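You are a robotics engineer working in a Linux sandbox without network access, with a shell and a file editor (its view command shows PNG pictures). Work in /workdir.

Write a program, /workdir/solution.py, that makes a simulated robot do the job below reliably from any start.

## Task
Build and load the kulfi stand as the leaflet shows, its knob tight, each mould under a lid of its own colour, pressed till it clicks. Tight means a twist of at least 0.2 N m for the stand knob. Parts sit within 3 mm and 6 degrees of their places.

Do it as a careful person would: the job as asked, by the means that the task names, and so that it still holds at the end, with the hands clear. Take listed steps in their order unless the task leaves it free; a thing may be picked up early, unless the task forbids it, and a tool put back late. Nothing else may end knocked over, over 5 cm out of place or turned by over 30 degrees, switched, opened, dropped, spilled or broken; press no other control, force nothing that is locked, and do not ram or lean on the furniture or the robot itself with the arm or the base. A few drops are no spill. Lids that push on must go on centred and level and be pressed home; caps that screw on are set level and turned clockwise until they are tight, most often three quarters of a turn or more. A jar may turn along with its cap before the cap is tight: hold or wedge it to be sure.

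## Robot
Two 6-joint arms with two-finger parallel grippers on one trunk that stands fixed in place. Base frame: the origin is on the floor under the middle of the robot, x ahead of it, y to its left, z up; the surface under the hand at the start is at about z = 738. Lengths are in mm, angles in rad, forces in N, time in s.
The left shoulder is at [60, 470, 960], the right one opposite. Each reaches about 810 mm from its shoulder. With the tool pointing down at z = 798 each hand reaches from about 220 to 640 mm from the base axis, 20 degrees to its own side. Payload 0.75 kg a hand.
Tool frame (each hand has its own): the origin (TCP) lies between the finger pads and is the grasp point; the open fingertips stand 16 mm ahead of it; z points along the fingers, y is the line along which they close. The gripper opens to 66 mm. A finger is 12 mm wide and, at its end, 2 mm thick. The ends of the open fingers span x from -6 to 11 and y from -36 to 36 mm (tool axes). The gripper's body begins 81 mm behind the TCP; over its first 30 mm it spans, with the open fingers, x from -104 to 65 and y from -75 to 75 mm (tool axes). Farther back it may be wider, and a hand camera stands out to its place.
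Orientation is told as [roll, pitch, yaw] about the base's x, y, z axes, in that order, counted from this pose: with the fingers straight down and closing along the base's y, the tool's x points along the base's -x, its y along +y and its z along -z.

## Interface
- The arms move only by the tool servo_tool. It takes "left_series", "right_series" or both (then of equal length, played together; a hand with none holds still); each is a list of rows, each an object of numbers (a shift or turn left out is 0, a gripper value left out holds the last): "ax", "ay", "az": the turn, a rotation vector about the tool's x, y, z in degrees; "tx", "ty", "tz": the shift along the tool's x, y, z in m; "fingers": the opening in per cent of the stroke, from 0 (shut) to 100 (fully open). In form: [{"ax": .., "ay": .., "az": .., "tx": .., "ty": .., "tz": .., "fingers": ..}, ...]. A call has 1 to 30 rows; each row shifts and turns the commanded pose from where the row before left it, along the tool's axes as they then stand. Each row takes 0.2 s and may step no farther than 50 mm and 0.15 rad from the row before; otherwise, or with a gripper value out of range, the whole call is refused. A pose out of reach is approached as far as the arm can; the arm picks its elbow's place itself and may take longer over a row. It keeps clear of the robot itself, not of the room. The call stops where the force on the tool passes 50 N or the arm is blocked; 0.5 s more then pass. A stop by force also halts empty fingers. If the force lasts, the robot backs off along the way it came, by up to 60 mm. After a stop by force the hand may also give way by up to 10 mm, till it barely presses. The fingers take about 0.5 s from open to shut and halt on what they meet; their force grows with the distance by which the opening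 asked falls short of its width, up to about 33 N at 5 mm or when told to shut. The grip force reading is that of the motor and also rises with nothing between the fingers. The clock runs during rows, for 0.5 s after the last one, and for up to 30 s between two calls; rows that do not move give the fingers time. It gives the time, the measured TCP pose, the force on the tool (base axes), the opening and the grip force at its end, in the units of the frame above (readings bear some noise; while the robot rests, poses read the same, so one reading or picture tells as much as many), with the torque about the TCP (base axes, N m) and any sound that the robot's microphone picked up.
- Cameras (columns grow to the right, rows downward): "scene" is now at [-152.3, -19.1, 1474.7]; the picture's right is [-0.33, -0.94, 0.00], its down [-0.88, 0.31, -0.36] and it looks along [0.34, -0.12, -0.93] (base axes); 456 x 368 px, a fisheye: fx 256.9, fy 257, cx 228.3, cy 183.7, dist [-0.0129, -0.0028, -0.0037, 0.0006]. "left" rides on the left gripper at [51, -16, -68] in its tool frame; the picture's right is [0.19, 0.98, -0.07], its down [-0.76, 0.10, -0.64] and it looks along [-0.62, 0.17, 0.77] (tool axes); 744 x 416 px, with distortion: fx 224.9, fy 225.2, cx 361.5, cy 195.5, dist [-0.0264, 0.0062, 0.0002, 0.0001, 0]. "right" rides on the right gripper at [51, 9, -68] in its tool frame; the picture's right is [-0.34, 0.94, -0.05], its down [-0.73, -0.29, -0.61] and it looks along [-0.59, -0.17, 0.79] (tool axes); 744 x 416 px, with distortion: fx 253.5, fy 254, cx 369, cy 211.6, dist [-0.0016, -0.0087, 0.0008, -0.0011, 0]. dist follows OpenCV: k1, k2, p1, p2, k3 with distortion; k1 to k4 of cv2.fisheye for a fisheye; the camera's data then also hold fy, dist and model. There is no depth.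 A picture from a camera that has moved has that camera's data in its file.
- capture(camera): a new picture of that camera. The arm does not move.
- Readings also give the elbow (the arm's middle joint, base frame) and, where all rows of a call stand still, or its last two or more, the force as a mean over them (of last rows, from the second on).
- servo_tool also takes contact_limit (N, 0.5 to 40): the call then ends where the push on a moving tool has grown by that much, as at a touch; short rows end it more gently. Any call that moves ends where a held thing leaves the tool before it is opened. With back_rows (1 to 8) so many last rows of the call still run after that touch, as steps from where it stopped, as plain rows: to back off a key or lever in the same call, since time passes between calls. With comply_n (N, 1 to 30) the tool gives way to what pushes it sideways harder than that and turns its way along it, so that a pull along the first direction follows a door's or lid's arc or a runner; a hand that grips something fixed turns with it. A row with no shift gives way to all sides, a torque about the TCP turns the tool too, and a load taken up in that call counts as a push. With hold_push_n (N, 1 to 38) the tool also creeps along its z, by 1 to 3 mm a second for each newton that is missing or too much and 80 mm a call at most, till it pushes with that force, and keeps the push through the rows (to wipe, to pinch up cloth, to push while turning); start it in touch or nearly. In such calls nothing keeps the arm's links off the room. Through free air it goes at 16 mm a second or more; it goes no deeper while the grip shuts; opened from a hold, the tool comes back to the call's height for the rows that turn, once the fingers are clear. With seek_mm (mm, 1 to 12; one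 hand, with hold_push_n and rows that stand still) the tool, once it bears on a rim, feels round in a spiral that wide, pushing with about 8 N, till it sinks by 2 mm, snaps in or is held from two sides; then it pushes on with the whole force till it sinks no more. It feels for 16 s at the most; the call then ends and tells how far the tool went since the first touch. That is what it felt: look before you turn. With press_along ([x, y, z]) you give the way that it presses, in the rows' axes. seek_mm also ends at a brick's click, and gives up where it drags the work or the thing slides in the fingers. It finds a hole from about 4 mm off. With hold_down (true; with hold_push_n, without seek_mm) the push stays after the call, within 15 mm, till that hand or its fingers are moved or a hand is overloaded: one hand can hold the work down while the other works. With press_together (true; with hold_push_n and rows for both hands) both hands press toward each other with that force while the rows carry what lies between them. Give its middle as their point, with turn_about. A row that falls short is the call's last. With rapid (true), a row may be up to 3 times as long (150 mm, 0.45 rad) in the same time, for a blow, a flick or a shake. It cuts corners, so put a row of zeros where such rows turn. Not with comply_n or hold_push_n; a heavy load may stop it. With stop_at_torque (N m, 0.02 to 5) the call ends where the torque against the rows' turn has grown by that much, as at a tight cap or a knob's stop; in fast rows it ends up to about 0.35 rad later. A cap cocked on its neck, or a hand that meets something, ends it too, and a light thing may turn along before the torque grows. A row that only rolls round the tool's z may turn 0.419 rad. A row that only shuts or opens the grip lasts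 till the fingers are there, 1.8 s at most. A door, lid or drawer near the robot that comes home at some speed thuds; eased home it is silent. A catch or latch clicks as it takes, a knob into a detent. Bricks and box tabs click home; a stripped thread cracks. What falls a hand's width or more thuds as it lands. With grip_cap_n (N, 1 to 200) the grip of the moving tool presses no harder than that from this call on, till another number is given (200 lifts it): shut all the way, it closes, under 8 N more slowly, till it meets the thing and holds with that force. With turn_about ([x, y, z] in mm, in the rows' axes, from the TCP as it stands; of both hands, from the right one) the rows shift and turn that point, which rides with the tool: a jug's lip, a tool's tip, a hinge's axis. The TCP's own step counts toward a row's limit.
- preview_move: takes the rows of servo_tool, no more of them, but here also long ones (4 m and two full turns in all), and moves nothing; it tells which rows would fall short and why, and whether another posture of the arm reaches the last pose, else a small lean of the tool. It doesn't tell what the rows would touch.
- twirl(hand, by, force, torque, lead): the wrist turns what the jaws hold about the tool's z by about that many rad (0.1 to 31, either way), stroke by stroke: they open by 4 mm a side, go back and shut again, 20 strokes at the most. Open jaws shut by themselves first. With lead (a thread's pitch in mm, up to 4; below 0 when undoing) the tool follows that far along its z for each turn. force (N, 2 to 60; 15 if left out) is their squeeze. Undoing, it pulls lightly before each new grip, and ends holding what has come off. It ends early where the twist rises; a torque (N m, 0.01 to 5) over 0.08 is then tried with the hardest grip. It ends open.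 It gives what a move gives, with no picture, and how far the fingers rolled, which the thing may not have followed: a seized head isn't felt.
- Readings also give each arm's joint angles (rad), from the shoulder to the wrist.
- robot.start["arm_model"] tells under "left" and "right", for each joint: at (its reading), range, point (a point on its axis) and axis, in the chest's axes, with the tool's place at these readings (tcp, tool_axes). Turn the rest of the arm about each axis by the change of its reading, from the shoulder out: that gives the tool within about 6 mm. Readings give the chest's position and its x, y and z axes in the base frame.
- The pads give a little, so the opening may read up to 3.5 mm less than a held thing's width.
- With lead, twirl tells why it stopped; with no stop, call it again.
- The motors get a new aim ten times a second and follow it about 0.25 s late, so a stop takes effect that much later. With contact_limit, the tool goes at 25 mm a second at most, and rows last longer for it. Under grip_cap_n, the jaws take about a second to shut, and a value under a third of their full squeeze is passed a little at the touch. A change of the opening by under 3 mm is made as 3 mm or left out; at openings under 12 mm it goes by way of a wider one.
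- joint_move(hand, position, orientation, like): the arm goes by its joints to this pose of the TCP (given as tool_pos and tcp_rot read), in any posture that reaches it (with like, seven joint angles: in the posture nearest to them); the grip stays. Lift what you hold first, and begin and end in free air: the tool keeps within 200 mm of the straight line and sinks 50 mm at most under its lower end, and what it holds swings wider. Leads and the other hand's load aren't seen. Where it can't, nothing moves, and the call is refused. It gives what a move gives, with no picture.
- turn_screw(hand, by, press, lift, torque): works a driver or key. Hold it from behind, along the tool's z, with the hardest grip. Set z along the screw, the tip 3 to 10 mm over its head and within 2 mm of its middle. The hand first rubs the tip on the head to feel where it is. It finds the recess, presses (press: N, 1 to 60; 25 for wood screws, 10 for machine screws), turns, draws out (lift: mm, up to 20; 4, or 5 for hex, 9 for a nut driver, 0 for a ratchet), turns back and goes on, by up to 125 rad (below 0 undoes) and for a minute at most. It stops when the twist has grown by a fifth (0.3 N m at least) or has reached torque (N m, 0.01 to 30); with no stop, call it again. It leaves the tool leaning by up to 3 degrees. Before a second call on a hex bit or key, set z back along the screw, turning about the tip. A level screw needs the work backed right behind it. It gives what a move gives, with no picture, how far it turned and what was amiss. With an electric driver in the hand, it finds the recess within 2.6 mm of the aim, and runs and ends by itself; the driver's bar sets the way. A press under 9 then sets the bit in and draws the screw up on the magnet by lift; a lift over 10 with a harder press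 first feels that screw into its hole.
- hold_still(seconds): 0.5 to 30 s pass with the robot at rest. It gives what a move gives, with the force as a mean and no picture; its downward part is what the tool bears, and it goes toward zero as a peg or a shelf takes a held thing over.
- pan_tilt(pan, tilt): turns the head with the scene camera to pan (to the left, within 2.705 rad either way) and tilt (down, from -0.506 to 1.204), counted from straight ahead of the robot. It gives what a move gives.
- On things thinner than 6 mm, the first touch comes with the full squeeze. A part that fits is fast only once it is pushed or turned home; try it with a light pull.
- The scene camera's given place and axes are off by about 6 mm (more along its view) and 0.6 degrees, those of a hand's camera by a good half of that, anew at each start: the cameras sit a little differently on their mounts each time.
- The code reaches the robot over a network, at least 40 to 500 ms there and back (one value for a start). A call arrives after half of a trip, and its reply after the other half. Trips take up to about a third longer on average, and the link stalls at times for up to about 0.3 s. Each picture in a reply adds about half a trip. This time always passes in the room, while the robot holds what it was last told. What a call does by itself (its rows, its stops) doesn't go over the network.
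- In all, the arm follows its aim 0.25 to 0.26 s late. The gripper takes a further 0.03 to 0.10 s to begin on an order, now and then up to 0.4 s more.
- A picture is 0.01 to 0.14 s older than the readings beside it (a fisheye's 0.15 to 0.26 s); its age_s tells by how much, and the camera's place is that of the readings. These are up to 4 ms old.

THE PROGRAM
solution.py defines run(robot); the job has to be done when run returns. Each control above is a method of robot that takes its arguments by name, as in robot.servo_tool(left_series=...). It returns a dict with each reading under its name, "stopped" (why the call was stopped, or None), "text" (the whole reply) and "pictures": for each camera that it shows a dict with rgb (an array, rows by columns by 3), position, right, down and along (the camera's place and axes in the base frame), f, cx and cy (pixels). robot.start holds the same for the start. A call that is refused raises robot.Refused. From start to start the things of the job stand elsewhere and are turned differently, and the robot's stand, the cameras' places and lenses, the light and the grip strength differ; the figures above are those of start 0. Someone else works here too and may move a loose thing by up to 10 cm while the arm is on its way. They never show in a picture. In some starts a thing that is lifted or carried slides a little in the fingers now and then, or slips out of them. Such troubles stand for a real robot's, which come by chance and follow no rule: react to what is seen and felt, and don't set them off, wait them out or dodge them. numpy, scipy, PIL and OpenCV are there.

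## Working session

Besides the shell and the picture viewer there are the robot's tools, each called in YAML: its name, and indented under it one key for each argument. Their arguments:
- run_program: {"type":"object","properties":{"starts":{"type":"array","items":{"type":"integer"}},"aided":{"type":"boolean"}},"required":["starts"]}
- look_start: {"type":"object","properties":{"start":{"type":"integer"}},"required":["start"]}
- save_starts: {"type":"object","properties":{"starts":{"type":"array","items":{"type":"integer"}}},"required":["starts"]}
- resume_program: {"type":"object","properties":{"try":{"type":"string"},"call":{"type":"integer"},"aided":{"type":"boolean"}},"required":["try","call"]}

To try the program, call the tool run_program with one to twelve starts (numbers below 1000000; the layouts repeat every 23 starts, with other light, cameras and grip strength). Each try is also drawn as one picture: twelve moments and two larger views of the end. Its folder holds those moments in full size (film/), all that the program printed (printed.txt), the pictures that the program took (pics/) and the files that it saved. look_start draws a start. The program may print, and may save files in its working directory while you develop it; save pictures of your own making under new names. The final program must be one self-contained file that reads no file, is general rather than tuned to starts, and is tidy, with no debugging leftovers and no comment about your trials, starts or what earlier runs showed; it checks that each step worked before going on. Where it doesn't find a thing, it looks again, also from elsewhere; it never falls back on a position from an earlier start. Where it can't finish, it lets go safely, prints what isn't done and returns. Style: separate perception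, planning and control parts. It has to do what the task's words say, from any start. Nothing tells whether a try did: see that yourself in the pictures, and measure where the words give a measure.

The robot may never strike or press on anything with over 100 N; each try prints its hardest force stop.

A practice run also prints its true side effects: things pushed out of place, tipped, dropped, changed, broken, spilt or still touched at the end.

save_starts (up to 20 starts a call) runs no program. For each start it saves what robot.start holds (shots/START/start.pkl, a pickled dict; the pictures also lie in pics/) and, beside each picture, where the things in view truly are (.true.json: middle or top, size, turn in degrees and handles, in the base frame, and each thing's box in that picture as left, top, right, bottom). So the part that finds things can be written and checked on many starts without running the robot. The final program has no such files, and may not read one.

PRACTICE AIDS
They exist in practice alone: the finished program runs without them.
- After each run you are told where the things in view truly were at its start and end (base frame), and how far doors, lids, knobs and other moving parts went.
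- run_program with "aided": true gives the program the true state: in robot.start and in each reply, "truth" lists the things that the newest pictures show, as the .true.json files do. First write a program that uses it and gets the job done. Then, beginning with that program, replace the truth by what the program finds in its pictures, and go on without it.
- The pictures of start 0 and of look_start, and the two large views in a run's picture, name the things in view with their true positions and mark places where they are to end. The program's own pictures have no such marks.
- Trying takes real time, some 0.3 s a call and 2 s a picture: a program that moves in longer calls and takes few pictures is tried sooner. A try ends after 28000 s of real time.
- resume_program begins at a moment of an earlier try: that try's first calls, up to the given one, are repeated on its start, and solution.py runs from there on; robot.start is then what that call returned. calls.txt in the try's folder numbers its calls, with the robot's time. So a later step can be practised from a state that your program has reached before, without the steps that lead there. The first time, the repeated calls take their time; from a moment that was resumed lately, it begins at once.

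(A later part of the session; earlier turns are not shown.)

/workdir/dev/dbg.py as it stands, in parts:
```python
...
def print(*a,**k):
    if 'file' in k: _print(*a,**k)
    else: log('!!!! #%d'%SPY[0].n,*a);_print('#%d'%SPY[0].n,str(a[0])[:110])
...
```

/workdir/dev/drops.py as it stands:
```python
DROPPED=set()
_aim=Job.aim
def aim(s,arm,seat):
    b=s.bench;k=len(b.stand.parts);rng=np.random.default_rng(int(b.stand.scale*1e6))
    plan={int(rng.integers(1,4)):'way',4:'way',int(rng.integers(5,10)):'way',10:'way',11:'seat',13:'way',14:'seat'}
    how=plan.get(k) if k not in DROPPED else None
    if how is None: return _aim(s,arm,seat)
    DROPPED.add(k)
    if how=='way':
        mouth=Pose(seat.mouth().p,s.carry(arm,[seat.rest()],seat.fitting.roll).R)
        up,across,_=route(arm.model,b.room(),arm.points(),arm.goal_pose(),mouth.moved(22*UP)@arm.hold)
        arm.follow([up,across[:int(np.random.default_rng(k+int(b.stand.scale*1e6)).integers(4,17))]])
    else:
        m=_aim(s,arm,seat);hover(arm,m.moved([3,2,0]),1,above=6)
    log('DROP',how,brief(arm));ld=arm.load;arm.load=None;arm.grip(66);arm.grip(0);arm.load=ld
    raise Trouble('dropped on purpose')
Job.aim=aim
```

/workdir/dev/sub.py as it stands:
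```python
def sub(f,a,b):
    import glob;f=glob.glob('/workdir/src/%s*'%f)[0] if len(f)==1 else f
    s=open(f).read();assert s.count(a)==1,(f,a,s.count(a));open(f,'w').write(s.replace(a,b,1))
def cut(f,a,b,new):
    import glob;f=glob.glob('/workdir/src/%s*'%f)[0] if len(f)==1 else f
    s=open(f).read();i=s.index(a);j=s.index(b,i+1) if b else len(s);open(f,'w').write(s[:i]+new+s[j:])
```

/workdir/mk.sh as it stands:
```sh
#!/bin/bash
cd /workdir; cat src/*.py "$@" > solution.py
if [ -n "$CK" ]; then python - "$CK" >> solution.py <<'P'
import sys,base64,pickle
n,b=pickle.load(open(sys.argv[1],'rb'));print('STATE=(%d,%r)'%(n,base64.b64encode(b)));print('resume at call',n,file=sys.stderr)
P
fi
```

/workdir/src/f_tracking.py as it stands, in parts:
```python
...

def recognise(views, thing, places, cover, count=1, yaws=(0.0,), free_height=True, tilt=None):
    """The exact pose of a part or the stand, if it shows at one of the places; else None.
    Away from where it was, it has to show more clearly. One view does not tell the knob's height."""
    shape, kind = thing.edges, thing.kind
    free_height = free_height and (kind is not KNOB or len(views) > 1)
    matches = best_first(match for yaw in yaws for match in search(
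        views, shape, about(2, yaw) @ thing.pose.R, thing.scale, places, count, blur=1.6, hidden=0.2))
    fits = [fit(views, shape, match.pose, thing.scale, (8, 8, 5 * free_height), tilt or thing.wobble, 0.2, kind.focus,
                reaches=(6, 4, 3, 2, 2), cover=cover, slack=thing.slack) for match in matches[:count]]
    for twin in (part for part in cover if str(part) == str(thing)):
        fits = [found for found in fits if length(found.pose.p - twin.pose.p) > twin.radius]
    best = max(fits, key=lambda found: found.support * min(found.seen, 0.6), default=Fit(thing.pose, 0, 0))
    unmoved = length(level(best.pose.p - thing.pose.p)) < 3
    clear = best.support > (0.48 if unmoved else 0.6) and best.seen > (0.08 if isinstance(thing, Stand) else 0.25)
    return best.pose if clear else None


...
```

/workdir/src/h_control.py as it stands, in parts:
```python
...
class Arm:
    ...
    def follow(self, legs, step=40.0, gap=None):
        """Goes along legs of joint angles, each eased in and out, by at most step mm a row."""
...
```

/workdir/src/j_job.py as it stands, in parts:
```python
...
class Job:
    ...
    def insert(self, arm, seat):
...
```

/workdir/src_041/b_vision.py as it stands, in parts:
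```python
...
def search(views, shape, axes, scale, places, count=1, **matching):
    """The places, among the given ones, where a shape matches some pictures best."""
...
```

```bash
cd /workdir && python - <<'E'
import sys;sys.path.insert(0,'dev')
from sub import *
sub('dev/drops.py',"plan={int(rng.integers(1,4)):'way',4:'way',int(rng.integers(5,10)):'way',10:'way',11:'seat',13:'way',14:'seat'}","plan={int(rng.integers(1,4)):rng.choice(['way','lift']),int(rng.integers(4,7)):rng.choice(['way','lift']),int(rng.integers(7,10)):rng.choice(['way','lift']),10:'lift',12:'way',14:'seat'}")
sub('dev/drops.py',"if how=='way':","if how!='seat':")
sub('dev/drops.py',"        arm.follow([up,across","        arm.follow([up[:max(2,int(len(up)*rng.uniform(.5,1)))]] if how=='lift' else [up,across")
E
./mk.sh dev/dbg.py dev/drops.py
```

```text
(no output)
```

run_program:
  starts: [169,170,171,172,174,175]
  aided: true

```text
start 169: the program ran to its end; ended at 2532 s after 1094 calls; force stops 0; side effects: none; picture: runs/045_start169/film.png
truly, at the start (base frame, mm): kulfi stand base middle [537.0, 30.0, 780.0], turned -79.0 degrees; spacer tube middle [448.0, -187.0, 761.0], turned -40.0 degrees; mould holder disc middle [654.0, -305.0, 755.0], turned -115.0 degrees; mango kulfi mould middle [621.0, 259.0, 795.0], turned 110.0 degrees; rose kulfi mould middle [687.0, 181.0, 795.0], turned -6.0 degrees; pistachio kulfi mould middle [694.0, 330.0, 795.0], turned -44.0 degrees; mango kulfi mould middle [625.0, 333.0, 795.0], turned -143.0 degrees; rose kulfi mould middle [691.0, 255.0, 795.0], turned 143.0 degrees; pistachio kulfi mould middle [618.0, 184.0, 795.0], turned -21.0 degrees; stand knob middle [504.0, -298.0, 759.0], turned 43.0 degrees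; yellow mould lid middle [546.0, 194.0, 757.0], turned -109.0 degrees; pink mould lid middle [557.0, 268.0, 757.0], turned -64.0 degrees; green mould lid middle [465.0, 404.0, 753.0], turned -122.0 degrees; yellow mould lid middle [479.0, 191.0, 757.0], turned 114.0 degrees; pink mould lid middle [470.0, 305.0, 757.0], turned -100.0 degrees; green mould lid middle [552.0, 401.0, 753.0], turned -137.0 degrees
truly, at the end (base frame, mm): kulfi stand base middle [316.0, 19.0, 780.0], turned -76.0 degrees; mould holder disc middle [316.0, 20.0, 802.0], turned -60.0 degrees; mango kulfi mould middle [348.0, 72.0, 797.0], turned 81.0 degrees; rose kulfi mould middle [285.0, 74.0, 797.0], turned -156.0 degrees; pistachio kulfi mould middle [255.0, 20.0, 797.0], turned -169.0 degrees; mango kulfi mould middle [285.0, -33.0, 797.0], turned 180.0 degrees; rose kulfi mould middle [347.0, -33.0, 797.0], turned 64.0 degrees; pistachio kulfi mould middle [378.0, 20.0, 797.0], turned -44.0 degrees; stand knob middle [316.0, 19.0, 824.0], turned 51.0 degrees; yellow mould lid middle [544.0, 195.0, 757.0], turned -109.0 degrees; pink mould lid middle [285.0, -33.0, 848.0], turned -110.0 degrees; green mould lid middle [378.0, 20.0, 848.0], turned 170.0 degrees; yellow mould lid middle [361.0, 44.0, 845.0], turned 79.0 degrees; pink mould lid middle [345.0, -27.0, 849.0], turned -99.0 degrees; green mould lid middle [550.0, 402.0, 753.0], turned -139.0 degrees
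#177 Fitting the knob: dropped on purpose.
#314 Fitting the knob: no grip suits its seat.
#479 Fitting the pink mould: dropped on purpose.
#563 Fitting the green mould: dropped on purpose.
#651 Fitting the yellow mould: stopped in row 5 (left hand): the held thing left the tool; the commanded pose is no
#709 Fitting the green lid: dropped on purpose.
#815 Fitting the yellow lid: dropped on purpose.
#924 Fitting the yellow lid: it does not show on its seat.
#1002 Fitting the yellow lid: the yellow lid cannot be reached.
#1015 Fitting the yellow lid: the yellow lid cannot be reached.
#1027 Fitting the yellow lid: the yellow lid cannot be reached.
#1040 Fitting the yellow lid: the yellow lid cannot be reached.
#1052 Fitting the yellow lid: the yellow lid cannot be reached.
#1065 Fitting the yellow lid: the yellow lid cannot be reached.
#1077 Fitting the yellow lid: the yellow lid cannot be reached.
#1090 Fitting the yellow lid: the yellow lid cannot be reached.
#1090 STOP the yellow lid could not be fitted

start 170: the program ran to its end; ended at 1822 s after 899 calls; force stops 0; side effects: none; picture: runs/045_start170/film.png
truly, at the start (base frame, mm): kulfi stand base middle [470.0, 22.0, 786.0], turned -99.0 degrees; spacer tube middle [438.0, -325.0, 775.0], turned -62.0 degrees; mould holder disc middle [553.0, -266.0, 763.0], turned 160.0 degrees; pistachio kulfi mould middle [634.0, 346.0, 799.0], turned 69.0 degrees; mango kulfi mould middle [559.0, 287.0, 799.0], turned -170.0 degrees; rose kulfi mould middle [613.0, 208.0, 799.0], turned -102.0 degrees; pistachio kulfi mould middle [549.0, 218.0, 799.0], turned -121.0 degrees; mango kulfi mould middle [570.0, 355.0, 799.0], turned 100.0 degrees; rose kulfi mould middle [623.0, 277.0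, 799.0], turned 146.0 degrees; stand knob middle [379.0, -231.0, 766.0], turned -69.0 degrees; green mould lid middle [399.0, 376.0, 761.0], turned 144.0 degrees; yellow mould lid middle [494.0, 229.0, 764.0], turned 14.0 degrees; pink mould lid middle [490.0, 287.0, 764.0], turned 22.0 degrees; green mould lid middle [496.0, 357.0, 764.0], turned -115.0 degrees; yellow mould lid middle [405.0, 180.0, 761.0], turned -25.0 degrees; pink mould lid middle [429.0, 304.0, 764.0], turned -1.0 degrees
truly, at the end (base frame, mm): kulfi stand base middle [307.0, 15.0, 786.0], turned -96.0 degrees; mould holder disc middle [306.0, 15.0, 806.0], turned 131.0 degrees; pistachio kulfi mould middle [326.0, 69.0, 801.0], turned 54.0 degrees; rose kulfi mould middle [250.0, 4.0, 801.0], turned -107.0 degrees; pistachio kulfi mould middle [288.0, -40.0, 801.0], turned -119.0 degrees; mango kulfi mould middle [345.0, -29.0, 801.0], turned 50.0 degrees; rose kulfi mould middle [363.0, 26.0, 801.0], turned 107.0 degrees; stand knob middle [307.0, 15.0, 827.0], turned 89.0 degrees; green mould lid middle [288.0, -40.0, 850.0], turned 68.0 degrees; yellow mould lid middle [268.0, 59.0, 850.0], turned -71.0 degrees; pink mould lid middle [250.0, 4.0, 850.0], turned -22.0 degrees; green mould lid middle [326.0, 69.0, 850.0], turned -151.0 degrees; yellow mould lid middle [345.0, -29.0, 850.0], turned -29.0 degrees; pink mould lid middle [363.0, 26.0, 850.0], turned -31.0 degrees; lid board middle [503.0, -258.0, 759.0], turned -86.0 degrees; mould board middle [532.0, 292.0, 764.0], turned -98.0 degrees
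#144 Fitting the disc: dropped on purpose.
#385 Fitting the green mould: dropped on purpose.
#472 Fitting the yellow mould: dropped on purpose.
#555 Fitting the pink lid: dropped on purpose.
#676 Fitting the green lid: dropped on purpose.
#800 Fitting the yellow lid: dropped on purpose.
#895 ALL DONE

start 171: the program ran to its end; ended at 1072 s after 443 calls; force stops 0; side effects: none; picture: runs/045_start171/film.png
truly, at the start (base frame, mm): kulfi stand base middle [514.0, 14.0, 790.0], turned -90.0 degrees; spacer tube middle [454.0, -347.0, 778.0], turned 70.0 degrees; mould holder disc middle [562.0, -268.0, 764.0], turned 121.0 degrees; pistachio kulfi mould middle [649.0, 349.0, 805.0], turned -56.0 degrees; mango kulfi mould middle [577.0, 272.0, 805.0], turned -137.0 degrees; rose kulfi mould middle [649.0, 195.0, 805.0], turned 140.0 degrees; pistachio kulfi mould middle [577.0, 195.0, 805.0], turned -126.0 degrees; mango kulfi mould middle [577.0, 349.0, 805.0], turned 14.0 degrees; rose kulfi mould middle [649.0, 272.0, 805.0], turned -152.0 degrees; stand knob middle [380.0, -233.0, 768.0], turned -68.0 degrees; green mould lid middle [439.0, 368.0, 766.0], turned -75.0 degrees; yellow mould lid middle [477.0, 168.0, 766.0], turned -112.0 degrees; pink mould lid middle [517.0, 278.0, 766.0], turned -139.0 degrees; green mould lid middle [510.0, 340.0, 766.0], turned -17.0 degrees; yellow mould lid middle [395.0, 209.0, 763.0], turned 109.0 degrees; pink mould lid middle [438.0, 280.0, 766.0], turned -103.0 degrees
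truly, at the end (base frame, mm): kulfi stand base middle [325.0, 24.0, 790.0], turned -69.0 degrees; spacer tube middle [325.0, 24.0, 780.0], turned 104.0 degrees; mould holder disc middle [325.0, 24.0, 812.0], turned 160.0 degrees; pistachio kulfi mould middle [649.0, 349.0, 805.0], turned -56.0 degrees; mango kulfi mould middle [577.0, 272.0, 805.0], turned -137.0 degrees; rose kulfi mould middle [649.0, 195.0, 805.0], turned 141.0 degrees; pistachio kulfi mould middle [572.0, 196.0, 805.0], turned -127.0 degrees; mango kulfi mould middle [577.0, 349.0, 805.0], turned 14.0 degrees; rose kulfi mould middle [659.0, 120.0, 767.0], turned -148.0 degrees; stand knob middle [325.0, 24.0, 835.0], turned -32.0 degrees; green mould lid middle [439.0, 368.0, 766.0], turned -75.0 degrees; yellow mould lid middle [477.0, 168.0, 766.0], turned -112.0 degrees; pink mould lid middle [517.0, 278.0, 766.0], turned -139.0 degrees; green mould lid middle [510.0, 340.0, 766.0], turned -17.0 degrees; yellow mould lid middle [395.0, 209.0, 763.0], turned 109.0 degrees; pink mould lid middle [438.0, 280.0, 766.0], turned -103.0 degrees
#149 Fitting the disc: dropped on purpose.
#323 Fitting the pink mould: dropped on purpose.
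#339 Fitting the pink mould: the pink mould cannot be reached.
#351 Fitting the pink mould: the pink mould cannot be reached.
#364 Fitting the pink mould: the pink mould cannot be reached.
#376 Fitting the pink mould: the pink mould cannot be reached.
#389 Fitting the pink mould: the pink mould cannot be reached.
#401 Fitting the pink mould: the pink mould cannot be reached.
#414 Fitting the pink mould: the pink mould cannot be reached.
#426 Fitting the pink mould: the pink mould cannot be reached.
#439 Fitting the pink mould: the pink mould cannot be reached.
#439 STOP the pink mould could not be fitted

start 172: the program ran to its end; ended at 2428 s after 1121 calls; force stops 0; side effects: none; picture: runs/045_start172/film.png
truly, at the start (base frame, mm): kulfi stand base middle [423.0, 17.0, 772.0], turned -24.0 degrees; spacer tube middle [445.0, -284.0, 761.0], turned 36.0 degrees; mould holder disc middle [577.0, -292.0, 747.0], turned -136.0 degrees; mango kulfi mould middle [619.0, 242.0, 787.0], turned 120.0 degrees; rose kulfi mould middle [691.0, 168.0, 787.0], turned 151.0 degrees; pistachio kulfi mould middle [687.0, 319.0, 787.0], turned 36.0 degrees; mango kulfi mould middle [617.0, 318.0, 787.0], turned -82.0 degrees; rose kulfi mould middle [689.0, 244.0, 787.0], turned -117.0 degrees; pistachio kulfi mould middle [620.0, 166.0, 787.0], turned -17.0 degrees; stand knob middle [394.0, -302.0, 751.0], turned 0.0 degrees; yellow mould lid middle [560.0, 155.0, 749.0], turned 75.0 degrees; pink mould lid middle [543.0, 226.0, 749.0], turned -152.0 degrees; green mould lid middle [455.0, 348.0, 747.0], turned -126.0 degrees; yellow mould lid middle [483.0, 155.0, 749.0], turned -96.0 degrees; pink mould lid middle [438.0, 259.0, 746.0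], turned -45.0 degrees; green mould lid middle [550.0, 324.0, 749.0], turned 94.0 degrees
truly, at the end (base frame, mm): kulfi stand base middle [321.0, 24.0, 772.0], turned -134.0 degrees; mould holder disc middle [321.0, 24.0, 794.0], turned 148.0 degrees; mango kulfi mould middle [324.0, 87.0, 789.0], turned 117.0 degrees; rose kulfi mould middle [269.0, 57.0, 789.0], turned 31.0 degrees; pistachio kulfi mould middle [267.0, -5.0, 789.0], turned -53.0 degrees; mango kulfi mould middle [319.0, -38.0, 789.0], turned -94.0 degrees; rose kulfi mould middle [375.0, -9.0, 789.0], turned 143.0 degrees; pistachio kulfi mould middle [377.0, 54.0, 789.0], turned -30.0 degrees; stand knob middle [321.0, 24.0, 817.0], turned -166.0 degrees; yellow mould lid middle [324.0, 87.0, 842.0], turned 50.0 degrees; pink mould lid middle [269.0, 57.0, 842.0], turned 89.0 degrees; green mould lid middle [377.0, 54.0, 842.0], turned -91.0 degrees; yellow mould lid middle [319.0, -38.0, 842.0], turned -26.0 degrees; pink mould lid middle [375.0, -9.0, 842.0], turned 61.0 degrees; green mould lid middle [267.0, -5.0, 842.0], turned 47.0 degrees; lid board middle [531.0, -280.0, 743.0], turned -99.0 degrees
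#108 Fitting the tube: dropped on purpose.
#404 Fitting the green mould: dropped on purpose.
#527 Fitting the green mould: dropped on purpose.
#595 Fitting the pink mould: it does not show on its seat.
#655 Fitting the green lid: dropped on purpose.
#840 Fitting the yellow lid: dropped on purpose.
#983 Fitting the pink lid: dropped on purpose.
#1117 ALL DONE

start 174: the program ran to its end; ended at 2306 s after 949 calls; force stops 0; side effects: none; picture: runs/045_start174/film.png
truly, at the start (base frame, mm): kulfi stand base middle [479.0, 14.0, 790.0], turned -87.0 degrees; spacer tube middle [443.0, -228.0, 779.0], turned -97.0 degrees; mould holder disc middle [575.0, -335.0, 766.0], turned -40.0 degrees; rose kulfi mould middle [628.0, 163.0, 805.0], turned -127.0 degrees; mango kulfi mould middle [581.0, 252.0, 805.0], turned 2.0 degrees; pistachio kulfi mould middle [667.0, 305.0, 805.0], turned 25.0 degrees; rose kulfi mould middle [647.0, 234.0, 805.0], turned -58.0 degrees; mango kulfi mould middle [601.0, 323.0, 805.0], turned -138.0 degrees; pistachio kulfi mould middle [562.0, 181.0, 805.0], turned 23.0 degrees; stand knob middle [393.0, -307.0, 770.0], turned 172.0 degrees; pink mould lid middle [522.0, 278.0, 768.0], turned 48.0 degrees; yellow mould lid middle [496.0, 212.0, 768.0], turned -139.0 degrees; green mould lid middle [419.0, 395.0, 760.0], turned 54.0 degrees; pink mould lid middle [459.0, 289.0, 768.0], turned 110.0 degrees; yellow mould lid middle [436.0, 222.0, 768.0], turned 120.0 degrees; green mould lid middle [543.0, 343.0, 768.0], turned -29.0 degrees
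truly, at the end (base frame, mm): kulfi stand base middle [319.0, 19.0, 790.0], turned -76.0 degrees; mould holder disc middle [319.0, 19.0, 812.0], turned 97.0 degrees; pistachio kulfi mould middle [263.0, 43.0, 807.0], turned 4.0 degrees; rose kulfi mould middle [271.0, -17.0, 807.0], turned -84.0 degrees; mango kulfi mould middle [327.0, -41.0, 807.0], turned 178.0 degrees; pistachio kulfi mould middle [376.0, -4.0, 807.0], turned -1.0 degrees; stand knob middle [319.0, 19.0, 833.0], turned 35.0 degrees; pink mould lid middle [367.0, 56.0, 858.0], turned 19.0 degrees; yellow mould lid middle [311.0, 80.0, 858.0], turned -171.0 degrees; green mould lid middle [376.0, -4.0, 858.0], turned 1.0 degrees; pink mould lid middle [271.0, -17.0, 858.0], turned 99.0 degrees; yellow mould lid middle [327.0, -41.0, 858.0], turned 90.0 degrees; green mould lid middle [263.0, 43.0, 858.0], turned -73.0 degrees; lid board middle [488.0, -274.0, 762.0], turned -65.0 degrees; mould board middle [556.0, 260.0, 768.0], turned -105.0 degrees
#107 Fitting the tube: dropped on purpose.
#432 Fitting the green mould: dropped on purpose.
#610 Fitting the pink mould: dropped on purpose.
#666 Fitting the green lid: dropped on purpose.
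#767 Fitting the pink lid: dropped on purpose.
#873 Fitting the yellow lid: dropped on purpose.
#945 ALL DONE

start 175: the program ran to its end; ended at 1907 s after 868 calls; force stops 0; side effects: none; picture: runs/045_start175/film.png
truly, at the start (base frame, mm): kulfi stand base middle [490.0, 130.0, 777.0], turned -104.0 degrees; spacer tube middle [445.0, -87.0, 765.0], turned -160.0 degrees; mould holder disc middle [554.0, -119.0, 751.0], turned 161.0 degrees; mango kulfi mould middle [545.0, 382.0, 791.0], turned 24.0 degrees; pistachio kulfi mould middle [596.0, 474.0, 791.0], turned 82.0 degrees; rose kulfi mould middle [633.0, 325.0, 791.0], turned 149.0 degrees; mango kulfi mould middle [526.0, 457.0, 791.0], turned 1.0 degrees; pistachio kulfi mould middle [564.0, 308.0, 791.0], turned -42.0 degrees; rose kulfi mould middle [615.0, 400.0, 791.0], turned 99.0 degrees; stand knob middle [429.0, -171.0, 755.0], turned -100.0 degrees; yellow mould lid middle [494.0, 297.0, 753.0], turned 23.0 degrees; green mould lid middle [398.0, 434.0, 753.0], turned 96.0 degrees; pink mould lid middle [483.0, 370.0, 753.0], turned 121.0 degrees; yellow mould lid middle [423.0, 260.0, 753.0], turned -6.0 degrees; green mould lid middle [468.0, 437.0, 753.0], turned 68.0 degrees; pink mould lid middle [410.0, 340.0, 753.0], turned 5.0 degrees
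truly, at the end (base frame, mm): kulfi stand base middle [322.0, 25.0, 777.0], turned -96.0 degrees; mould holder disc middle [322.0, 26.0, 799.0], turned -165.0 degrees; mango kulfi mould middle [545.0, 382.0, 791.0], turned 24.0 degrees; pistachio kulfi mould middle [596.0, 474.0, 791.0], turned 82.0 degrees; rose kulfi mould middle [633.0, 325.0, 791.0], turned 149.0 degrees; mango kulfi mould middle [526.0, 457.0, 791.0], turned 1.0 degrees; pistachio kulfi mould middle [564.0, 308.0, 791.0], turned -42.0 degrees; rose kulfi mould middle [615.0, 400.0, 791.0], turned 99.0 degrees; stand knob middle [288.0, -13.0, 807.0], turned 97.0 degrees; yellow mould lid middle [494.0, 297.0, 753.0], turned 23.0 degrees; green mould lid middle [398.0, 434.0, 753.0], turned 96.0 degrees; pink mould lid middle [483.0, 370.0, 753.0], turned 121.0 degrees; yellow mould lid middle [423.0, 260.0, 753.0], turned -6.0 degrees; green mould lid middle [468.0, 437.0, 753.0], turned 68.0 degrees; pink mould lid middle [410.0, 340.0, 753.0], turned 5.0 degrees; mould board middle [520.0, 376.0, 753.0], turned -76.0 degrees
#197 Fitting the knob: dropped on purpose.
#250 Fitting the knob: the knob is gone.
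#311 Fitting the knob: the knob cannot be reached.
#366 Fitting the knob: the knob cannot be reached.
#426 Fitting the knob: the knob cannot be reached.
#439 Fitting the knob: the knob cannot be reached.
#569 Fitting the knob: the knob was not found.
#662 Fitting the knob: the knob cannot be reached.
#773 Fitting the knob: the knob was not found.
#864 Fitting the knob: the knob cannot be reached.
#864 STOP the knob could not be fitted
```

```bash
cd /workdir; awk '/===== 7/{f=1} f' runs/045_start169/out.txt | grep -v "sup 0\.[0-4]\|settle\|peck" | awk '!s[$1 $2 $3 $4 $5 $6]++' | sed 's/recognise //' | cut -c1-135 | sed -n 1,135p | grep -v "\[[0-9]*, [0-9]*, [0-9]*\]"
```

```text
===== 7 green mould t=1230
  fit green mould [550, 553] sup 0.98 seen 1.00 p [694.7 334.1 749.1] d [ 0.  -0.4  0.1] ax [-0.1  0.1]
  fit green mould [556] sup 0.92 seen 1.00 p [695.1 334.4 749.1] d [-0.9  0.3  0. ] ax [0.  0.1]
  take l 4 calls #560 [694.7 334.4 749.3] gap 39.7 M 0.02 Fz 5 lean 30 T ([694.0, 330.0, 795.0], 0, 746.0)
DROP way #561 [608.8 204.9 874. ] gap 39.7 M -0.05 Fz 0
!!!! #563 Fitting the green mould: dropped on purpose.
  fit stand [570, 573] sup 0.80 seen 0.79 p [318.5  22.3 736.8] d [ 0.2 -0.2  0.1] ax [-0.2  0.2]
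  fit green mould [576, 579] sup 0.79 seen 0.81 p [602.3 217.6 755.3] d [2.2 1.2 2.3] ax [-21.8  52.2]
  fit green mould [583] sup 0.80 seen 0.91 p [603.3 217.4 756.8] d [ 0.9 -0.1  1.5] ax [-22.1  52.2]
  take l 4 calls #587 [602.1 216.9 756.3] gap 39.9 M -0.01 Fz 4 lean 54 T ([584.0, 257.0, 762.0], 83, 728.0)
  fit find_hold green mould [591] sup 0.96 seen 0.80 p [255.2  22.  818.1] d [-1.9 -1.4 -1. ] ax [ 0.7 -0.2]
  fit stand [591] sup 0.88 seen 0.56 p [318.2  22.8 736.8] d [-0.4  0.4  0. ] ax [ 0. -0.]
  lower l 5 calls #599 [259.1  22.7 746.1] gap 39.9 M 0.01 Fz 8 to [256.2  24.2 747.7]
  fit stand [604] sup 0.80 seen 0.81 p [318.5  22.3 736.8] d [ 0.3 -0.5  0. ] ax [-0.   0.1]
  fit green mould [604] sup 0.94 seen 0.96 p [257.4  23.1 747. ] d [ 0.8  0.2 -0.7] ax [-0.3 -0.2]
  done ([255.0, 20.0, 797.0], 0, 748.0) ([316.0, 19.0, 780.0], 0, 739.0)
CK 8 604 t=1027
===== 8 pink mould t=1362
  fit pink mould [607, 610] sup 0.94 seen 0.79 p [688.2 186.6 748.2] d [-0.2 -1.2 -0.3] ax [ 0.  -0.1]
  fit pink mould [613] sup 0.88 seen 1.00 p [687.9 186.6 749. ] d [-1.7  0.   0.8] ax [-0.   0.1]
  take l 6 calls #619 [688.3 186.5 748.6] gap 40.1 M -0.06 Fz 5 lean 40 T ([687.0, 182.0, 795.0], 0, 746.0)
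  fit find_hold pink mould [623] sup 0.91 seen 0.69 p [290.6  76.9 817.7] d [ 1.9 -0.4  0.3] ax [ 0.2 -0.1]
  fit stand [623] sup 0.75 seen 0.60 p [318.4  22.  736.8] d [-0.1 -0.3  0. ] ax [-0.   0.1]
  lower l 5 calls #631 [289.2  77.5 747.9] gap 40.1 M 0.13 Fz 12 to [287.7  76.7 747.8]
  fit stand [636] sup 0.74 seen 0.57 p [318.3  21.8 736.8] d [-0.  -0.2  0. ] ax [-0.   0.3]
  fit pink mould [636] sup 0.83 seen 0.96 p [287.6  77.2 747.9] d [0.7 0.1 0. ] ax [-0.2  0.1]
  done ([285.0, 74.0, 797.0], 0, 748.0) ([316.0, 19.0, 780.0], 0, 739.0)
CK 9 636 t=1081
===== 9 yellow mould t=1436
  fit yellow mould [639, 642] sup 0.89 seen 1.00 p [621.8 263.3 747.5] d [-0.3  0.5 -0.2] ax [-0.2 -0.1]
  fit yellow mould [645] sup 0.86 seen 1.00 p [620.9 263.9 748.4] d [-2.3  0.6  0.9] ax [ 0.1 -0.2]
  take l 5 calls #650 [621.6 263.5 747.7] gap 39.5 M 0.09 Fz 3 lean 15 T ([621.0, 259.0, 795.0], 0, 746.0)
   #651 servo_tool: stopped in row 5 (left hand): the held thing left the tool; the commanded pose is now the measured one
!!!! #651 Fitting the yellow mould: stopped in row 5 (left hand): the held thing left the tool; the commanded pose is now the measured 
  fit stand [658, 661] sup 0.88 seen 0.79 p [318.4  22.3 736.4] d [ 0.1  0.5 -0.4] ax [-0.1  0. ]
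  fit yellow mould [664, 667] sup 0.89 seen 1.00 p [621.  263.4 747.6] d [-0.2  2.2  7.8] ax [-0.2 -0.1]
  fit yellow mould [670] sup 0.90 seen 1.00 p [619.9 263.8 748.3] d [-2.4  0.4  0.7] ax [ 0.2 -0.2]
  take l 6 calls #676 [620.7 263.6 747.6] gap 39.5 M 0.04 Fz 4 lean 15 T ([620.0, 259.0, 795.0], 1, 746.0)
  fit find_hold yellow mould [679] sup 0.85 seen 0.69 p [349.2  77.9 820. ] d [-0.2  1.   1.1] ax [0.5 0.3]
  fit stand [679] sup 0.82 seen 0.56 p [318.6  22.6 736.4] d [0.2 0.3 0. ] ax [-0.2 -0. ]
  lower l 5 calls #685 [350.6  75.1 748.2] gap 39.5 M 0.01 Fz 15 to [349.   77.  747.6]
  fit stand [690] sup 0.76 seen 0.66 p [318.5  22.4 736.4] d [-0.1 -0.2  0. ] ax [-0.2  0. ]
  fit yellow mould [690] sup 0.92 seen 0.96 p [349.1  76.7 747.7] d [-0.5  0.7  0.1] ax [-0.1 -0.5]
  done ([348.0, 72.0, 797.0], 0, 748.0) ([316.0, 19.0, 780.0], 0, 739.0)
CK 10 690 t=1175
===== 10 green lid t=1556
  fit green lid [693, 696] sup 0.89 seen 1.00 p [465.  407.1 743.1] d [ 0.6  0.9 -0.1] ax [-3.  10.8]
  fit green lid [699] sup 0.89 seen 1.00 p [464.3 407.2 743.9] d [-0.8  0.   0.7] ax [ 0.1 10.9]
  take l 7 calls #706 [464.9 407.1 743.1] gap 12.6 M 0.08 Fz 6 lean 11 T ([463.0, 406.0, 754.0], 11, 737.0)
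DROP lift #707 [463.  407.1 817.1] gap 12.6 M 0.01 Fz -8
!!!! #709 Fitting the green lid: dropped on purpose.
  fit stand [716, 719] sup 0.85 seen 0.80 p [318.4  22.  736. ] d [-0.2 -0.3 -0.4] ax [-0.   0.1]
  fit green lid [722, 725] sup 0.82 seen 1.00 p [463.8 407.4 743.4] d [-2.4 -0.2  3.6] ax [-2.3 10.8]
  fit green lid [728] sup 0.86 seen 1.00 p [463.1 407.9 743.7] d [-0.6  0.5  0.3] ax [ 0.8 10.9]
  take l 5 calls #733 [463.7 407.6 743.3] gap 12.6 M 0.06 Fz 4 lean 11 T ([462.0, 406.0, 753.0], 10, 737.0)
  fit find_hold green lid [736] sup 0.92 seen 0.72 p [433.6  37.5 863.9] d [ 0.9  0.4 -0.8] ax [-0.1 -0.2]
  fit stand [736] sup 0.89 seen 0.38 p [318.1  22.5 736. ] d [-0.3  0.4  0. ] ax [0.2 0.2]
  fit green mould [736] sup 0.94 seen 0.96 p [380.4  23.6 747.3] d [0.3 0.5 0. ] ax [-0.2 -0.1]
  enter l 7 calls #745 [379.9  24.4 837.7] gap 12.6 M 0.03 Fz 4 to [380.1  23.3 843.6]
  lower l 1 calls #746 [381.2  23.2 836.9] gap 12.6 M 0.00 Fz 2 to [379.9  24.4 836.7]
   #752 servo_tool: heard: snap
  press l 6 calls #752 [378.7  24.6 835.1] gap 12.6 M -0.05 Fz 13
  fit stand [757] sup 0.91 seen 0.42 p [318.1  22.  736. ] d [ 0.1 -0.5  0. ] ax [0.  0.2]
  fit green lid [757] sup 0.64 seen 1.00 p [380.6  21.7 832.4] d [ 1.1 -1.2 -5.3] ax [ 0.2 -0.2]
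  done ([378.0, 20.0, 848.0], 0, 838.0) ([316.0, 19.0, 780.0], 0, 739.0)
CK 11 757 t=1300
===== 11 pink lid t=1701
  fit pink lid [760, 763] sup 0.99 seen 1.00 p [469.6 308.8 747. ] d [ 0.2  0.2 -0.2] ax [-1.6  0.8]
  fit pink lid [766] sup 1.00 seen 1.00 p [469.1 309.6 748. ] d [-0.5  0.9  1.1] ax [-1.4  1.1]
  take l 6 calls #772 [469.5 308.9 746.9] gap 12.6 M 0.06 Fz 7 lean 12 T ([468.0, 305.0, 757.0], 0, 746.0)
  fit find_hold pink lid [776] sup 1.00 seen 0.67 p [322.1 -78.4 866.2] d [ 0.8 -0.3 -0.7] ax [-0.2  0.1]
  fit stand [776] sup 0.81 seen 0.35 p [318.9  22.4 736. ] d [0.8 0.4 0. ] ax [-0.1 -0. ]
  fit pink mould [776] sup 0.94 seen 0.96 p [348.9 -28.9 745.9] d [-0.6  0.2 -0. ] ax [-0.1 -0.1]
  enter l 5 calls #783 [349.1 -27.4 837.4] gap 12.6 M 0.00 Fz 6 to [348.7 -29.1 842.2]
  lower l 1 calls #784 [350.1 -28.8 837. ] gap 12.6 M 0.04 Fz 0 to [349.1 -27.4 836.7]
   #793 servo_tool: heard: snap
  press l 9 calls #793 [343.3 -20.3 833.7] gap 12.6 M 0.02 Fz 25
  fit stand [798] sup 0.87 seen 0.38 p [318.6  22.9 736. ] d [-0.3  0.5  0. ] ax [0.  0.1]
  fit pink lid [798] sup 0.83 seen 1.00 p [347.  -24.5 835.8] d [-0.1  0.8 -0.5] ax [-0.   0.1]
  done ([344.0, -26.0, 849.0], 8, 833.0) ([316.0, 19.0, 780.0], 0, 739.0)
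CK 12 798 t=1402
===== 12 yellow lid t=1782
  fit yellow lid [801, 804] sup 0.99 seen 1.00 p [478.4 195.  747. ] d [ 0.1  0.4 -0.4] ax [-0.4 -0.3]
  fit yellow lid [807] sup 0.86 seen 1.00 p [477.2 195.9 749.4] d [-1.3  0.9  2.4] ax [ 3.7 -1.9]
  take l 5 calls #812 [478.3 195.2 747.1] gap 12.4 M 0.03 Fz 4 lean 1 T ([477.0, 192.0, 757.0], 0, 747.0)
DROP way #813 [369.3  38.  879.7] gap 12.4 M 0.03 Fz -3
!!!! #815 Fitting the yellow lid: dropped on purpose.
  fit stand [822, 825] sup 0.77 seen 0.73 p [318.2  22.3 735.8] d [-0.3 -0.5 -0.1] ax [ 0.1 -0. ]
  fit yellow lid [828, 831] sup 1.00 seen 0.01 p [344.3 -73.7 754.8] d [-1.6  1.8 -0.9] ax [25.  13.8]
  fit yellow lid [834, 837] sup 0.88 seen 0.11 p [423.  -11.8 743.5] d [-2.8 -1.3 -0.2] ax [-3.2  0.4]
  fit yellow lid [840, 843] sup 1.00 seen 0.03 p [324.7 -96.3 755.7] d [2.2 1.2 0. ] ax [-14.3  24.9]
  fit yellow lid [848, 851] sup 0.50 seen 0.20 p [300.9 -43.2 764.3] d [0.9 1.8 0.3] ax [ 9.  46.8]
  fit yellow lid [856, 859] sup 1.00 seen 0.81 p [546.  199.  747.7] d [-11.5 -16.    3.9] ax [-0.4  0.2]
  fit yellow lid [862, 865] sup 0.96 seen 0.97 p [521.2 277.8 750.4] d [16.2 -4.7 -5.3] ax [ 0.9 -3.4]
  fit yellow lid [868, 871] sup 0.97 seen 1.00 p [523.6 277.6 747.6] d [ 0.4 -0.3 -2.8] ax [-0.4 -0.1]
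  fit yellow lid [874] sup 0.89 seen 1.00 p [522.2 277.9 750.7] d [-1.3  0.3  3.1] ax [ 3.6 -0.9]
  take l 7 calls #881 [523.6 277.6 747.7] gap 12.6 M -0.04 Fz 5 lean 0 T ([544.0, 195.0, 757.0], 0, 747.0)
  fit stand [885] sup 0.75 seen 0.65 p [318.7  21.9 735.8] d [ 0.5 -0.4  0. ] ax [-0.1  0.2]
  fit yellow mould [885] sup 0.88 seen 0.96 p [287.1 -30.  745.4] d [ 0.  -0.6 -0. ] ax [-0.2 -0.1]
  enter l 24 calls #911 [287.4 -28.8 837.3] gap 12.6 M 0.02 Fz 5 to [286.8 -30.1 841.8]
  lower l 1 calls #912 [288.4 -32.3 836.9] gap 12.6 M -0.01 Fz 17 to [287.4 -28.8 834.7]
   #919 servo_tool: heard: snap
  press l 7 calls #919 [286.  -31.4 835.5] gap 12.6 M 0.04 Fz 17
  fit stand [924] sup 0.91 seen 0.51 p [319.2  22.2 735.8] d [0.5 0.2 0. ] ax [-0.2  0. ]
!!!! #924 Fitting the yellow lid: it does not show on its seat.
  fit stand [927, 930] sup 0.76 seen 0.64 p [318.5  22.4 735.7] d [-0.7  0.2 -0.2] ax [ 0.1 -0.1]
  fit yellow lid [935, 938] sup 0.53 seen 0.60 p [350.1  76.6 827.5] d [ 0.1 17.9 -7.1] ax [ 20.6 -16.2]
  fit yellow lid [949, 952] sup 0.55 seen 0.15 p [421.7  32.9 757.7] d [-5.8  2.9  2. ] ax [26.2  5. ]
  fit yellow lid [971, 974] sup 1.00 seen 0.31 p [546.2 199.2 748.4] d [-16.3 -13.3   4.7] ax [-2.7 -0.4]
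  fit yellow lid [993, 996] sup 0.52 seen 0.78 p [729.8 205.4 757.1] d [ 2.3 -7.1  1.4] ax [25.   6.1]
  fit yellow lid [999, 1002] sup 0.95 seen 0.76 p [551.1 404.1 744.4] d [0.1 0.4 0.2] ax [ 0.9 11.2]
!!!! #1002 Fitting the yellow lid: the yellow lid cannot be reached.
  fit stand [1006, 1009] sup 0.71 seen 0.73 p [319.  22. 735.] d [ 0.5 -0.3 -0.7] ax [-0.   0.1]
  fit yellow lid [1012, 1015] sup 0.91 seen 0.75 p [551.2 404.2 744.2] d [ 0.1  0.1 -0.2] ax [ 0.8 10.9]
!!!! #1015 Fitting the yellow lid: the yellow lid cannot be reached.
  fit stand [1018, 1021] sup 0.68 seen 0.75 p [318.4  21.8 735.8] d [-0.7 -0.3  0.8] ax [-0.   0.1]
  fit yellow lid [1024, 1027] sup 0.96 seen 0.68 p [551.3 404.2 743.9] d [ 0.1  0.  -0.3] ax [ 0.7 11.1]
!!!! #1027 Fitting the yellow lid: the yellow lid cannot be reached.
  fit stand [1031, 1034] sup 0.67 seen 0.73 p [319.1  21.8 735.8] d [ 0.7  0.1 -0. ] ax [-0.2  0.1]
  fit yellow lid [1037, 1040] sup 0.86 seen 0.78 p [551.3 404.1 744. ] d [-0.  -0.1  0.1] ax [1.3 9.4]
!!!! #1040 Fitting the yellow lid: the yellow lid cannot be reached.
  fit stand [1043, 1046] sup 0.69 seen 0.74 p [318.5  22.3 735.6] d [-0.7  0.5 -0.2] ax [ 0.  -0.1]
  fit yellow lid [1049, 1052] sup 0.92 seen 0.74 p [551.3 404.3 743.8] d [ 0.1  0.3 -0.2] ax [ 0.6 10.8]
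!!!! #1052 Fitting the yellow lid: the yellow lid cannot be reached.
  fit stand [1056, 1059] sup 0.68 seen 0.73 p [318.8  21.9 735.4] d [ 0.3 -0.4 -0.2] ax [-0.  0.]
```

```bash
cd /workdir; cat > dev/t37.py <<'E'
import glob,re,numpy as np,sys
rows=[]
vec=lambda s:np.array([float(x) for x in s.replace(',',' ').split()])
for f in sorted(sum((glob.glob('/workdir/runs/%s_*/out.txt'%a) for a in sys.argv[1:]),[])):
    r=None
    for l in open(f):
        if m:=re.search(r'take l .* lean (\d+)',l): lean=int(m[1])
        if m:=re.search(r'recognise \w+ mould \[\d+\] .* p \[(.*?)\]',l): mo=vec(m[1])
        if m:=re.match(r'  lower l .*?\[(.*?)\]',l): lo=vec(m[1])
        if m:=re.match(r'  press l (\d+) calls #(\d+) \[(.*?)\].*Fz (-?\d+)',l):
            p=vec(m[3]);u=p[:2]-[60,470];R=np.linalg.norm(u);u/=R;t=np.array([-u[1],u[0]])
            r=[f.split('/')[3][1:].replace('_start',':'),m[2],'n',int(m[1]),'F',m[4],'lean',lean,'R%.0f'%R,'lower-mould %.1f %.1f'%((lo-mo)[:2]@u,(lo-mo)[:2]@t),'press-mould %.1f %.1f'%((p-mo)[:2]@u,(p-mo)[:2]@t)];rows.append((np.linalg.norm((p-mo)[:2]),r))
        if r and (m:=re.search(r'recognise \w+ lid \[\d+\] .* p \[(.*?)\]',l)): q=vec(m[1])-mo;r.append('seen %.1f %.1f'%(q[:2]@u,q[:2]@t))
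        if r and l.startswith('  done'):
            m=re.search(r'\], (\d+),',l);r.append('tilt %s'%(m and m[1]));r=None
rows.sort(key=lambda x:-x[0]);print(len(rows),np.percentile([x[0] for x in rows],[25,50,75,90]).round(1),np.bincount([x[1][3] for x in rows]))
for d,r in rows[:22]: print('%.1f'%d,*r)
E
python dev/t37.py "03[0-9]" "04*"
```

```text
149 [1.8 2.9 3.8 5. ] [ 0 16  2 15 13 11 12  8 21 32 15  3  1]
11.1 30:103 674 n 10 F 27 lean 2 R492 lower-mould 0.5 2.3 press-mould -11.1 0.9 tilt 19
10.3 45:169 793 n 9 F 25 lean 12 R566 lower-mould 0.5 1.1 press-mould -10.2 -0.5 seen -4.8 0.6 tilt 8
9.1 41:161 554 n 8 F 18 lean 9 R565 lower-mould 1.2 1.4 press-mould -8.8 2.3 seen -6.6 2.1 seen -6.4 2.4 seen 0.2 0.8 tilt None
8.6 41:162 521 n 9 F 27 lean 9 R565 lower-mould -0.8 2.4 press-mould -8.6 -0.9 seen 1.0 1.5 tilt None
8.3 36:121 545 n 9 F 22 lean 10 R576 lower-mould -2.2 1.7 press-mould -7.8 2.8 seen -1.6 1.3 tilt 1
7.4 34:116 913 n 12 F 2 lean 3 R543 lower-mould -2.7 1.5 press-mould -7.4 0.2 seen -2.6 -0.6 seen -3.6 -0.6 seen -3.1 -2.3 seen -3.2 -0.5 seen -3.4 -1.1
7.4 45:172 910 n 9 F 24 lean 13 R573 lower-mould 0.8 1.5 press-mould -7.3 1.3 seen -0.8 -0.2 tilt 0
6.7 40:141 553 n 8 F 18 lean 9 R571 lower-mould -1.0 0.4 press-mould -6.7 -0.7 seen -1.4 0.2 tilt None
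6.3 41:161 743 n 11 F 37 lean 1 R470 lower-mould -1.3 1.0 press-mould -6.3 0.2 seen -1.0 0.8 tilt None
6.0 30:105 618 n 6 F 16 lean 1 R526 lower-mould -2.4 1.7 press-mould -5.7 2.0 tilt 0
5.8 36:119 513 n 8 F 22 lean 2 R556 lower-mould -2.3 -1.6 press-mould -3.8 -4.5 seen -1.3 -2.2 tilt 0
5.5 45:170 728 n 9 F 21 lean 4 R554 lower-mould -0.5 0.3 press-mould -5.0 -2.3 seen 0.4 -1.6 tilt 0
5.1 40:141 744 n 10 F 27 lean 3 R502 lower-mould -2.0 2.1 press-mould -5.1 0.6 seen -2.1 0.4 tilt None
5.1 41:143 613 n 9 F 27 lean 4 R552 lower-mould -1.2 2.1 press-mould -5.0 0.7 seen 1.2 0.5 tilt None
5.0 36:121 738 n 10 F 26 lean 2 R504 lower-mould -0.8 1.2 press-mould -4.2 2.8 seen -0.4 1.4 tilt 0
5.0 41:143 567 n 9 F 26 lean 4 R557 lower-mould -1.5 2.4 press-mould -4.9 0.4 seen -1.7 -0.1 tilt None
4.9 45:170 653 n 8 F 24 lean 8 R569 lower-mould 0.4 2.5 press-mould -4.7 1.2 seen 1.5 0.6 tilt 1
4.8 36:119 560 n 8 F 17 lean 4 R568 lower-mould -1.3 0.3 press-mould -4.7 -1.0 seen 0.6 -0.3 tilt 0
4.8 40:157 532 n 7 F 22 lean 10 R580 lower-mould -0.6 2.3 press-mould -4.3 2.2 seen -0.7 1.2 tilt None
4.8 45:174 707 n 5 F 7 lean 3 R559 lower-mould -0.7 2.0 press-mould -4.3 2.0 seen 0.3 1.7 tilt 0
4.7 45:174 745 n 4 F 9 lean 10 R566 lower-mould -1.1 2.2 press-mould -4.4 1.7 seen 0.3 1.5 tilt 0
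4.7 40:156 500 n 3 F 3 lean 5 R556 lower-mould -0.7 3.5 press-mould -2.3 4.1 seen -0.8 4.1 tilt None
```

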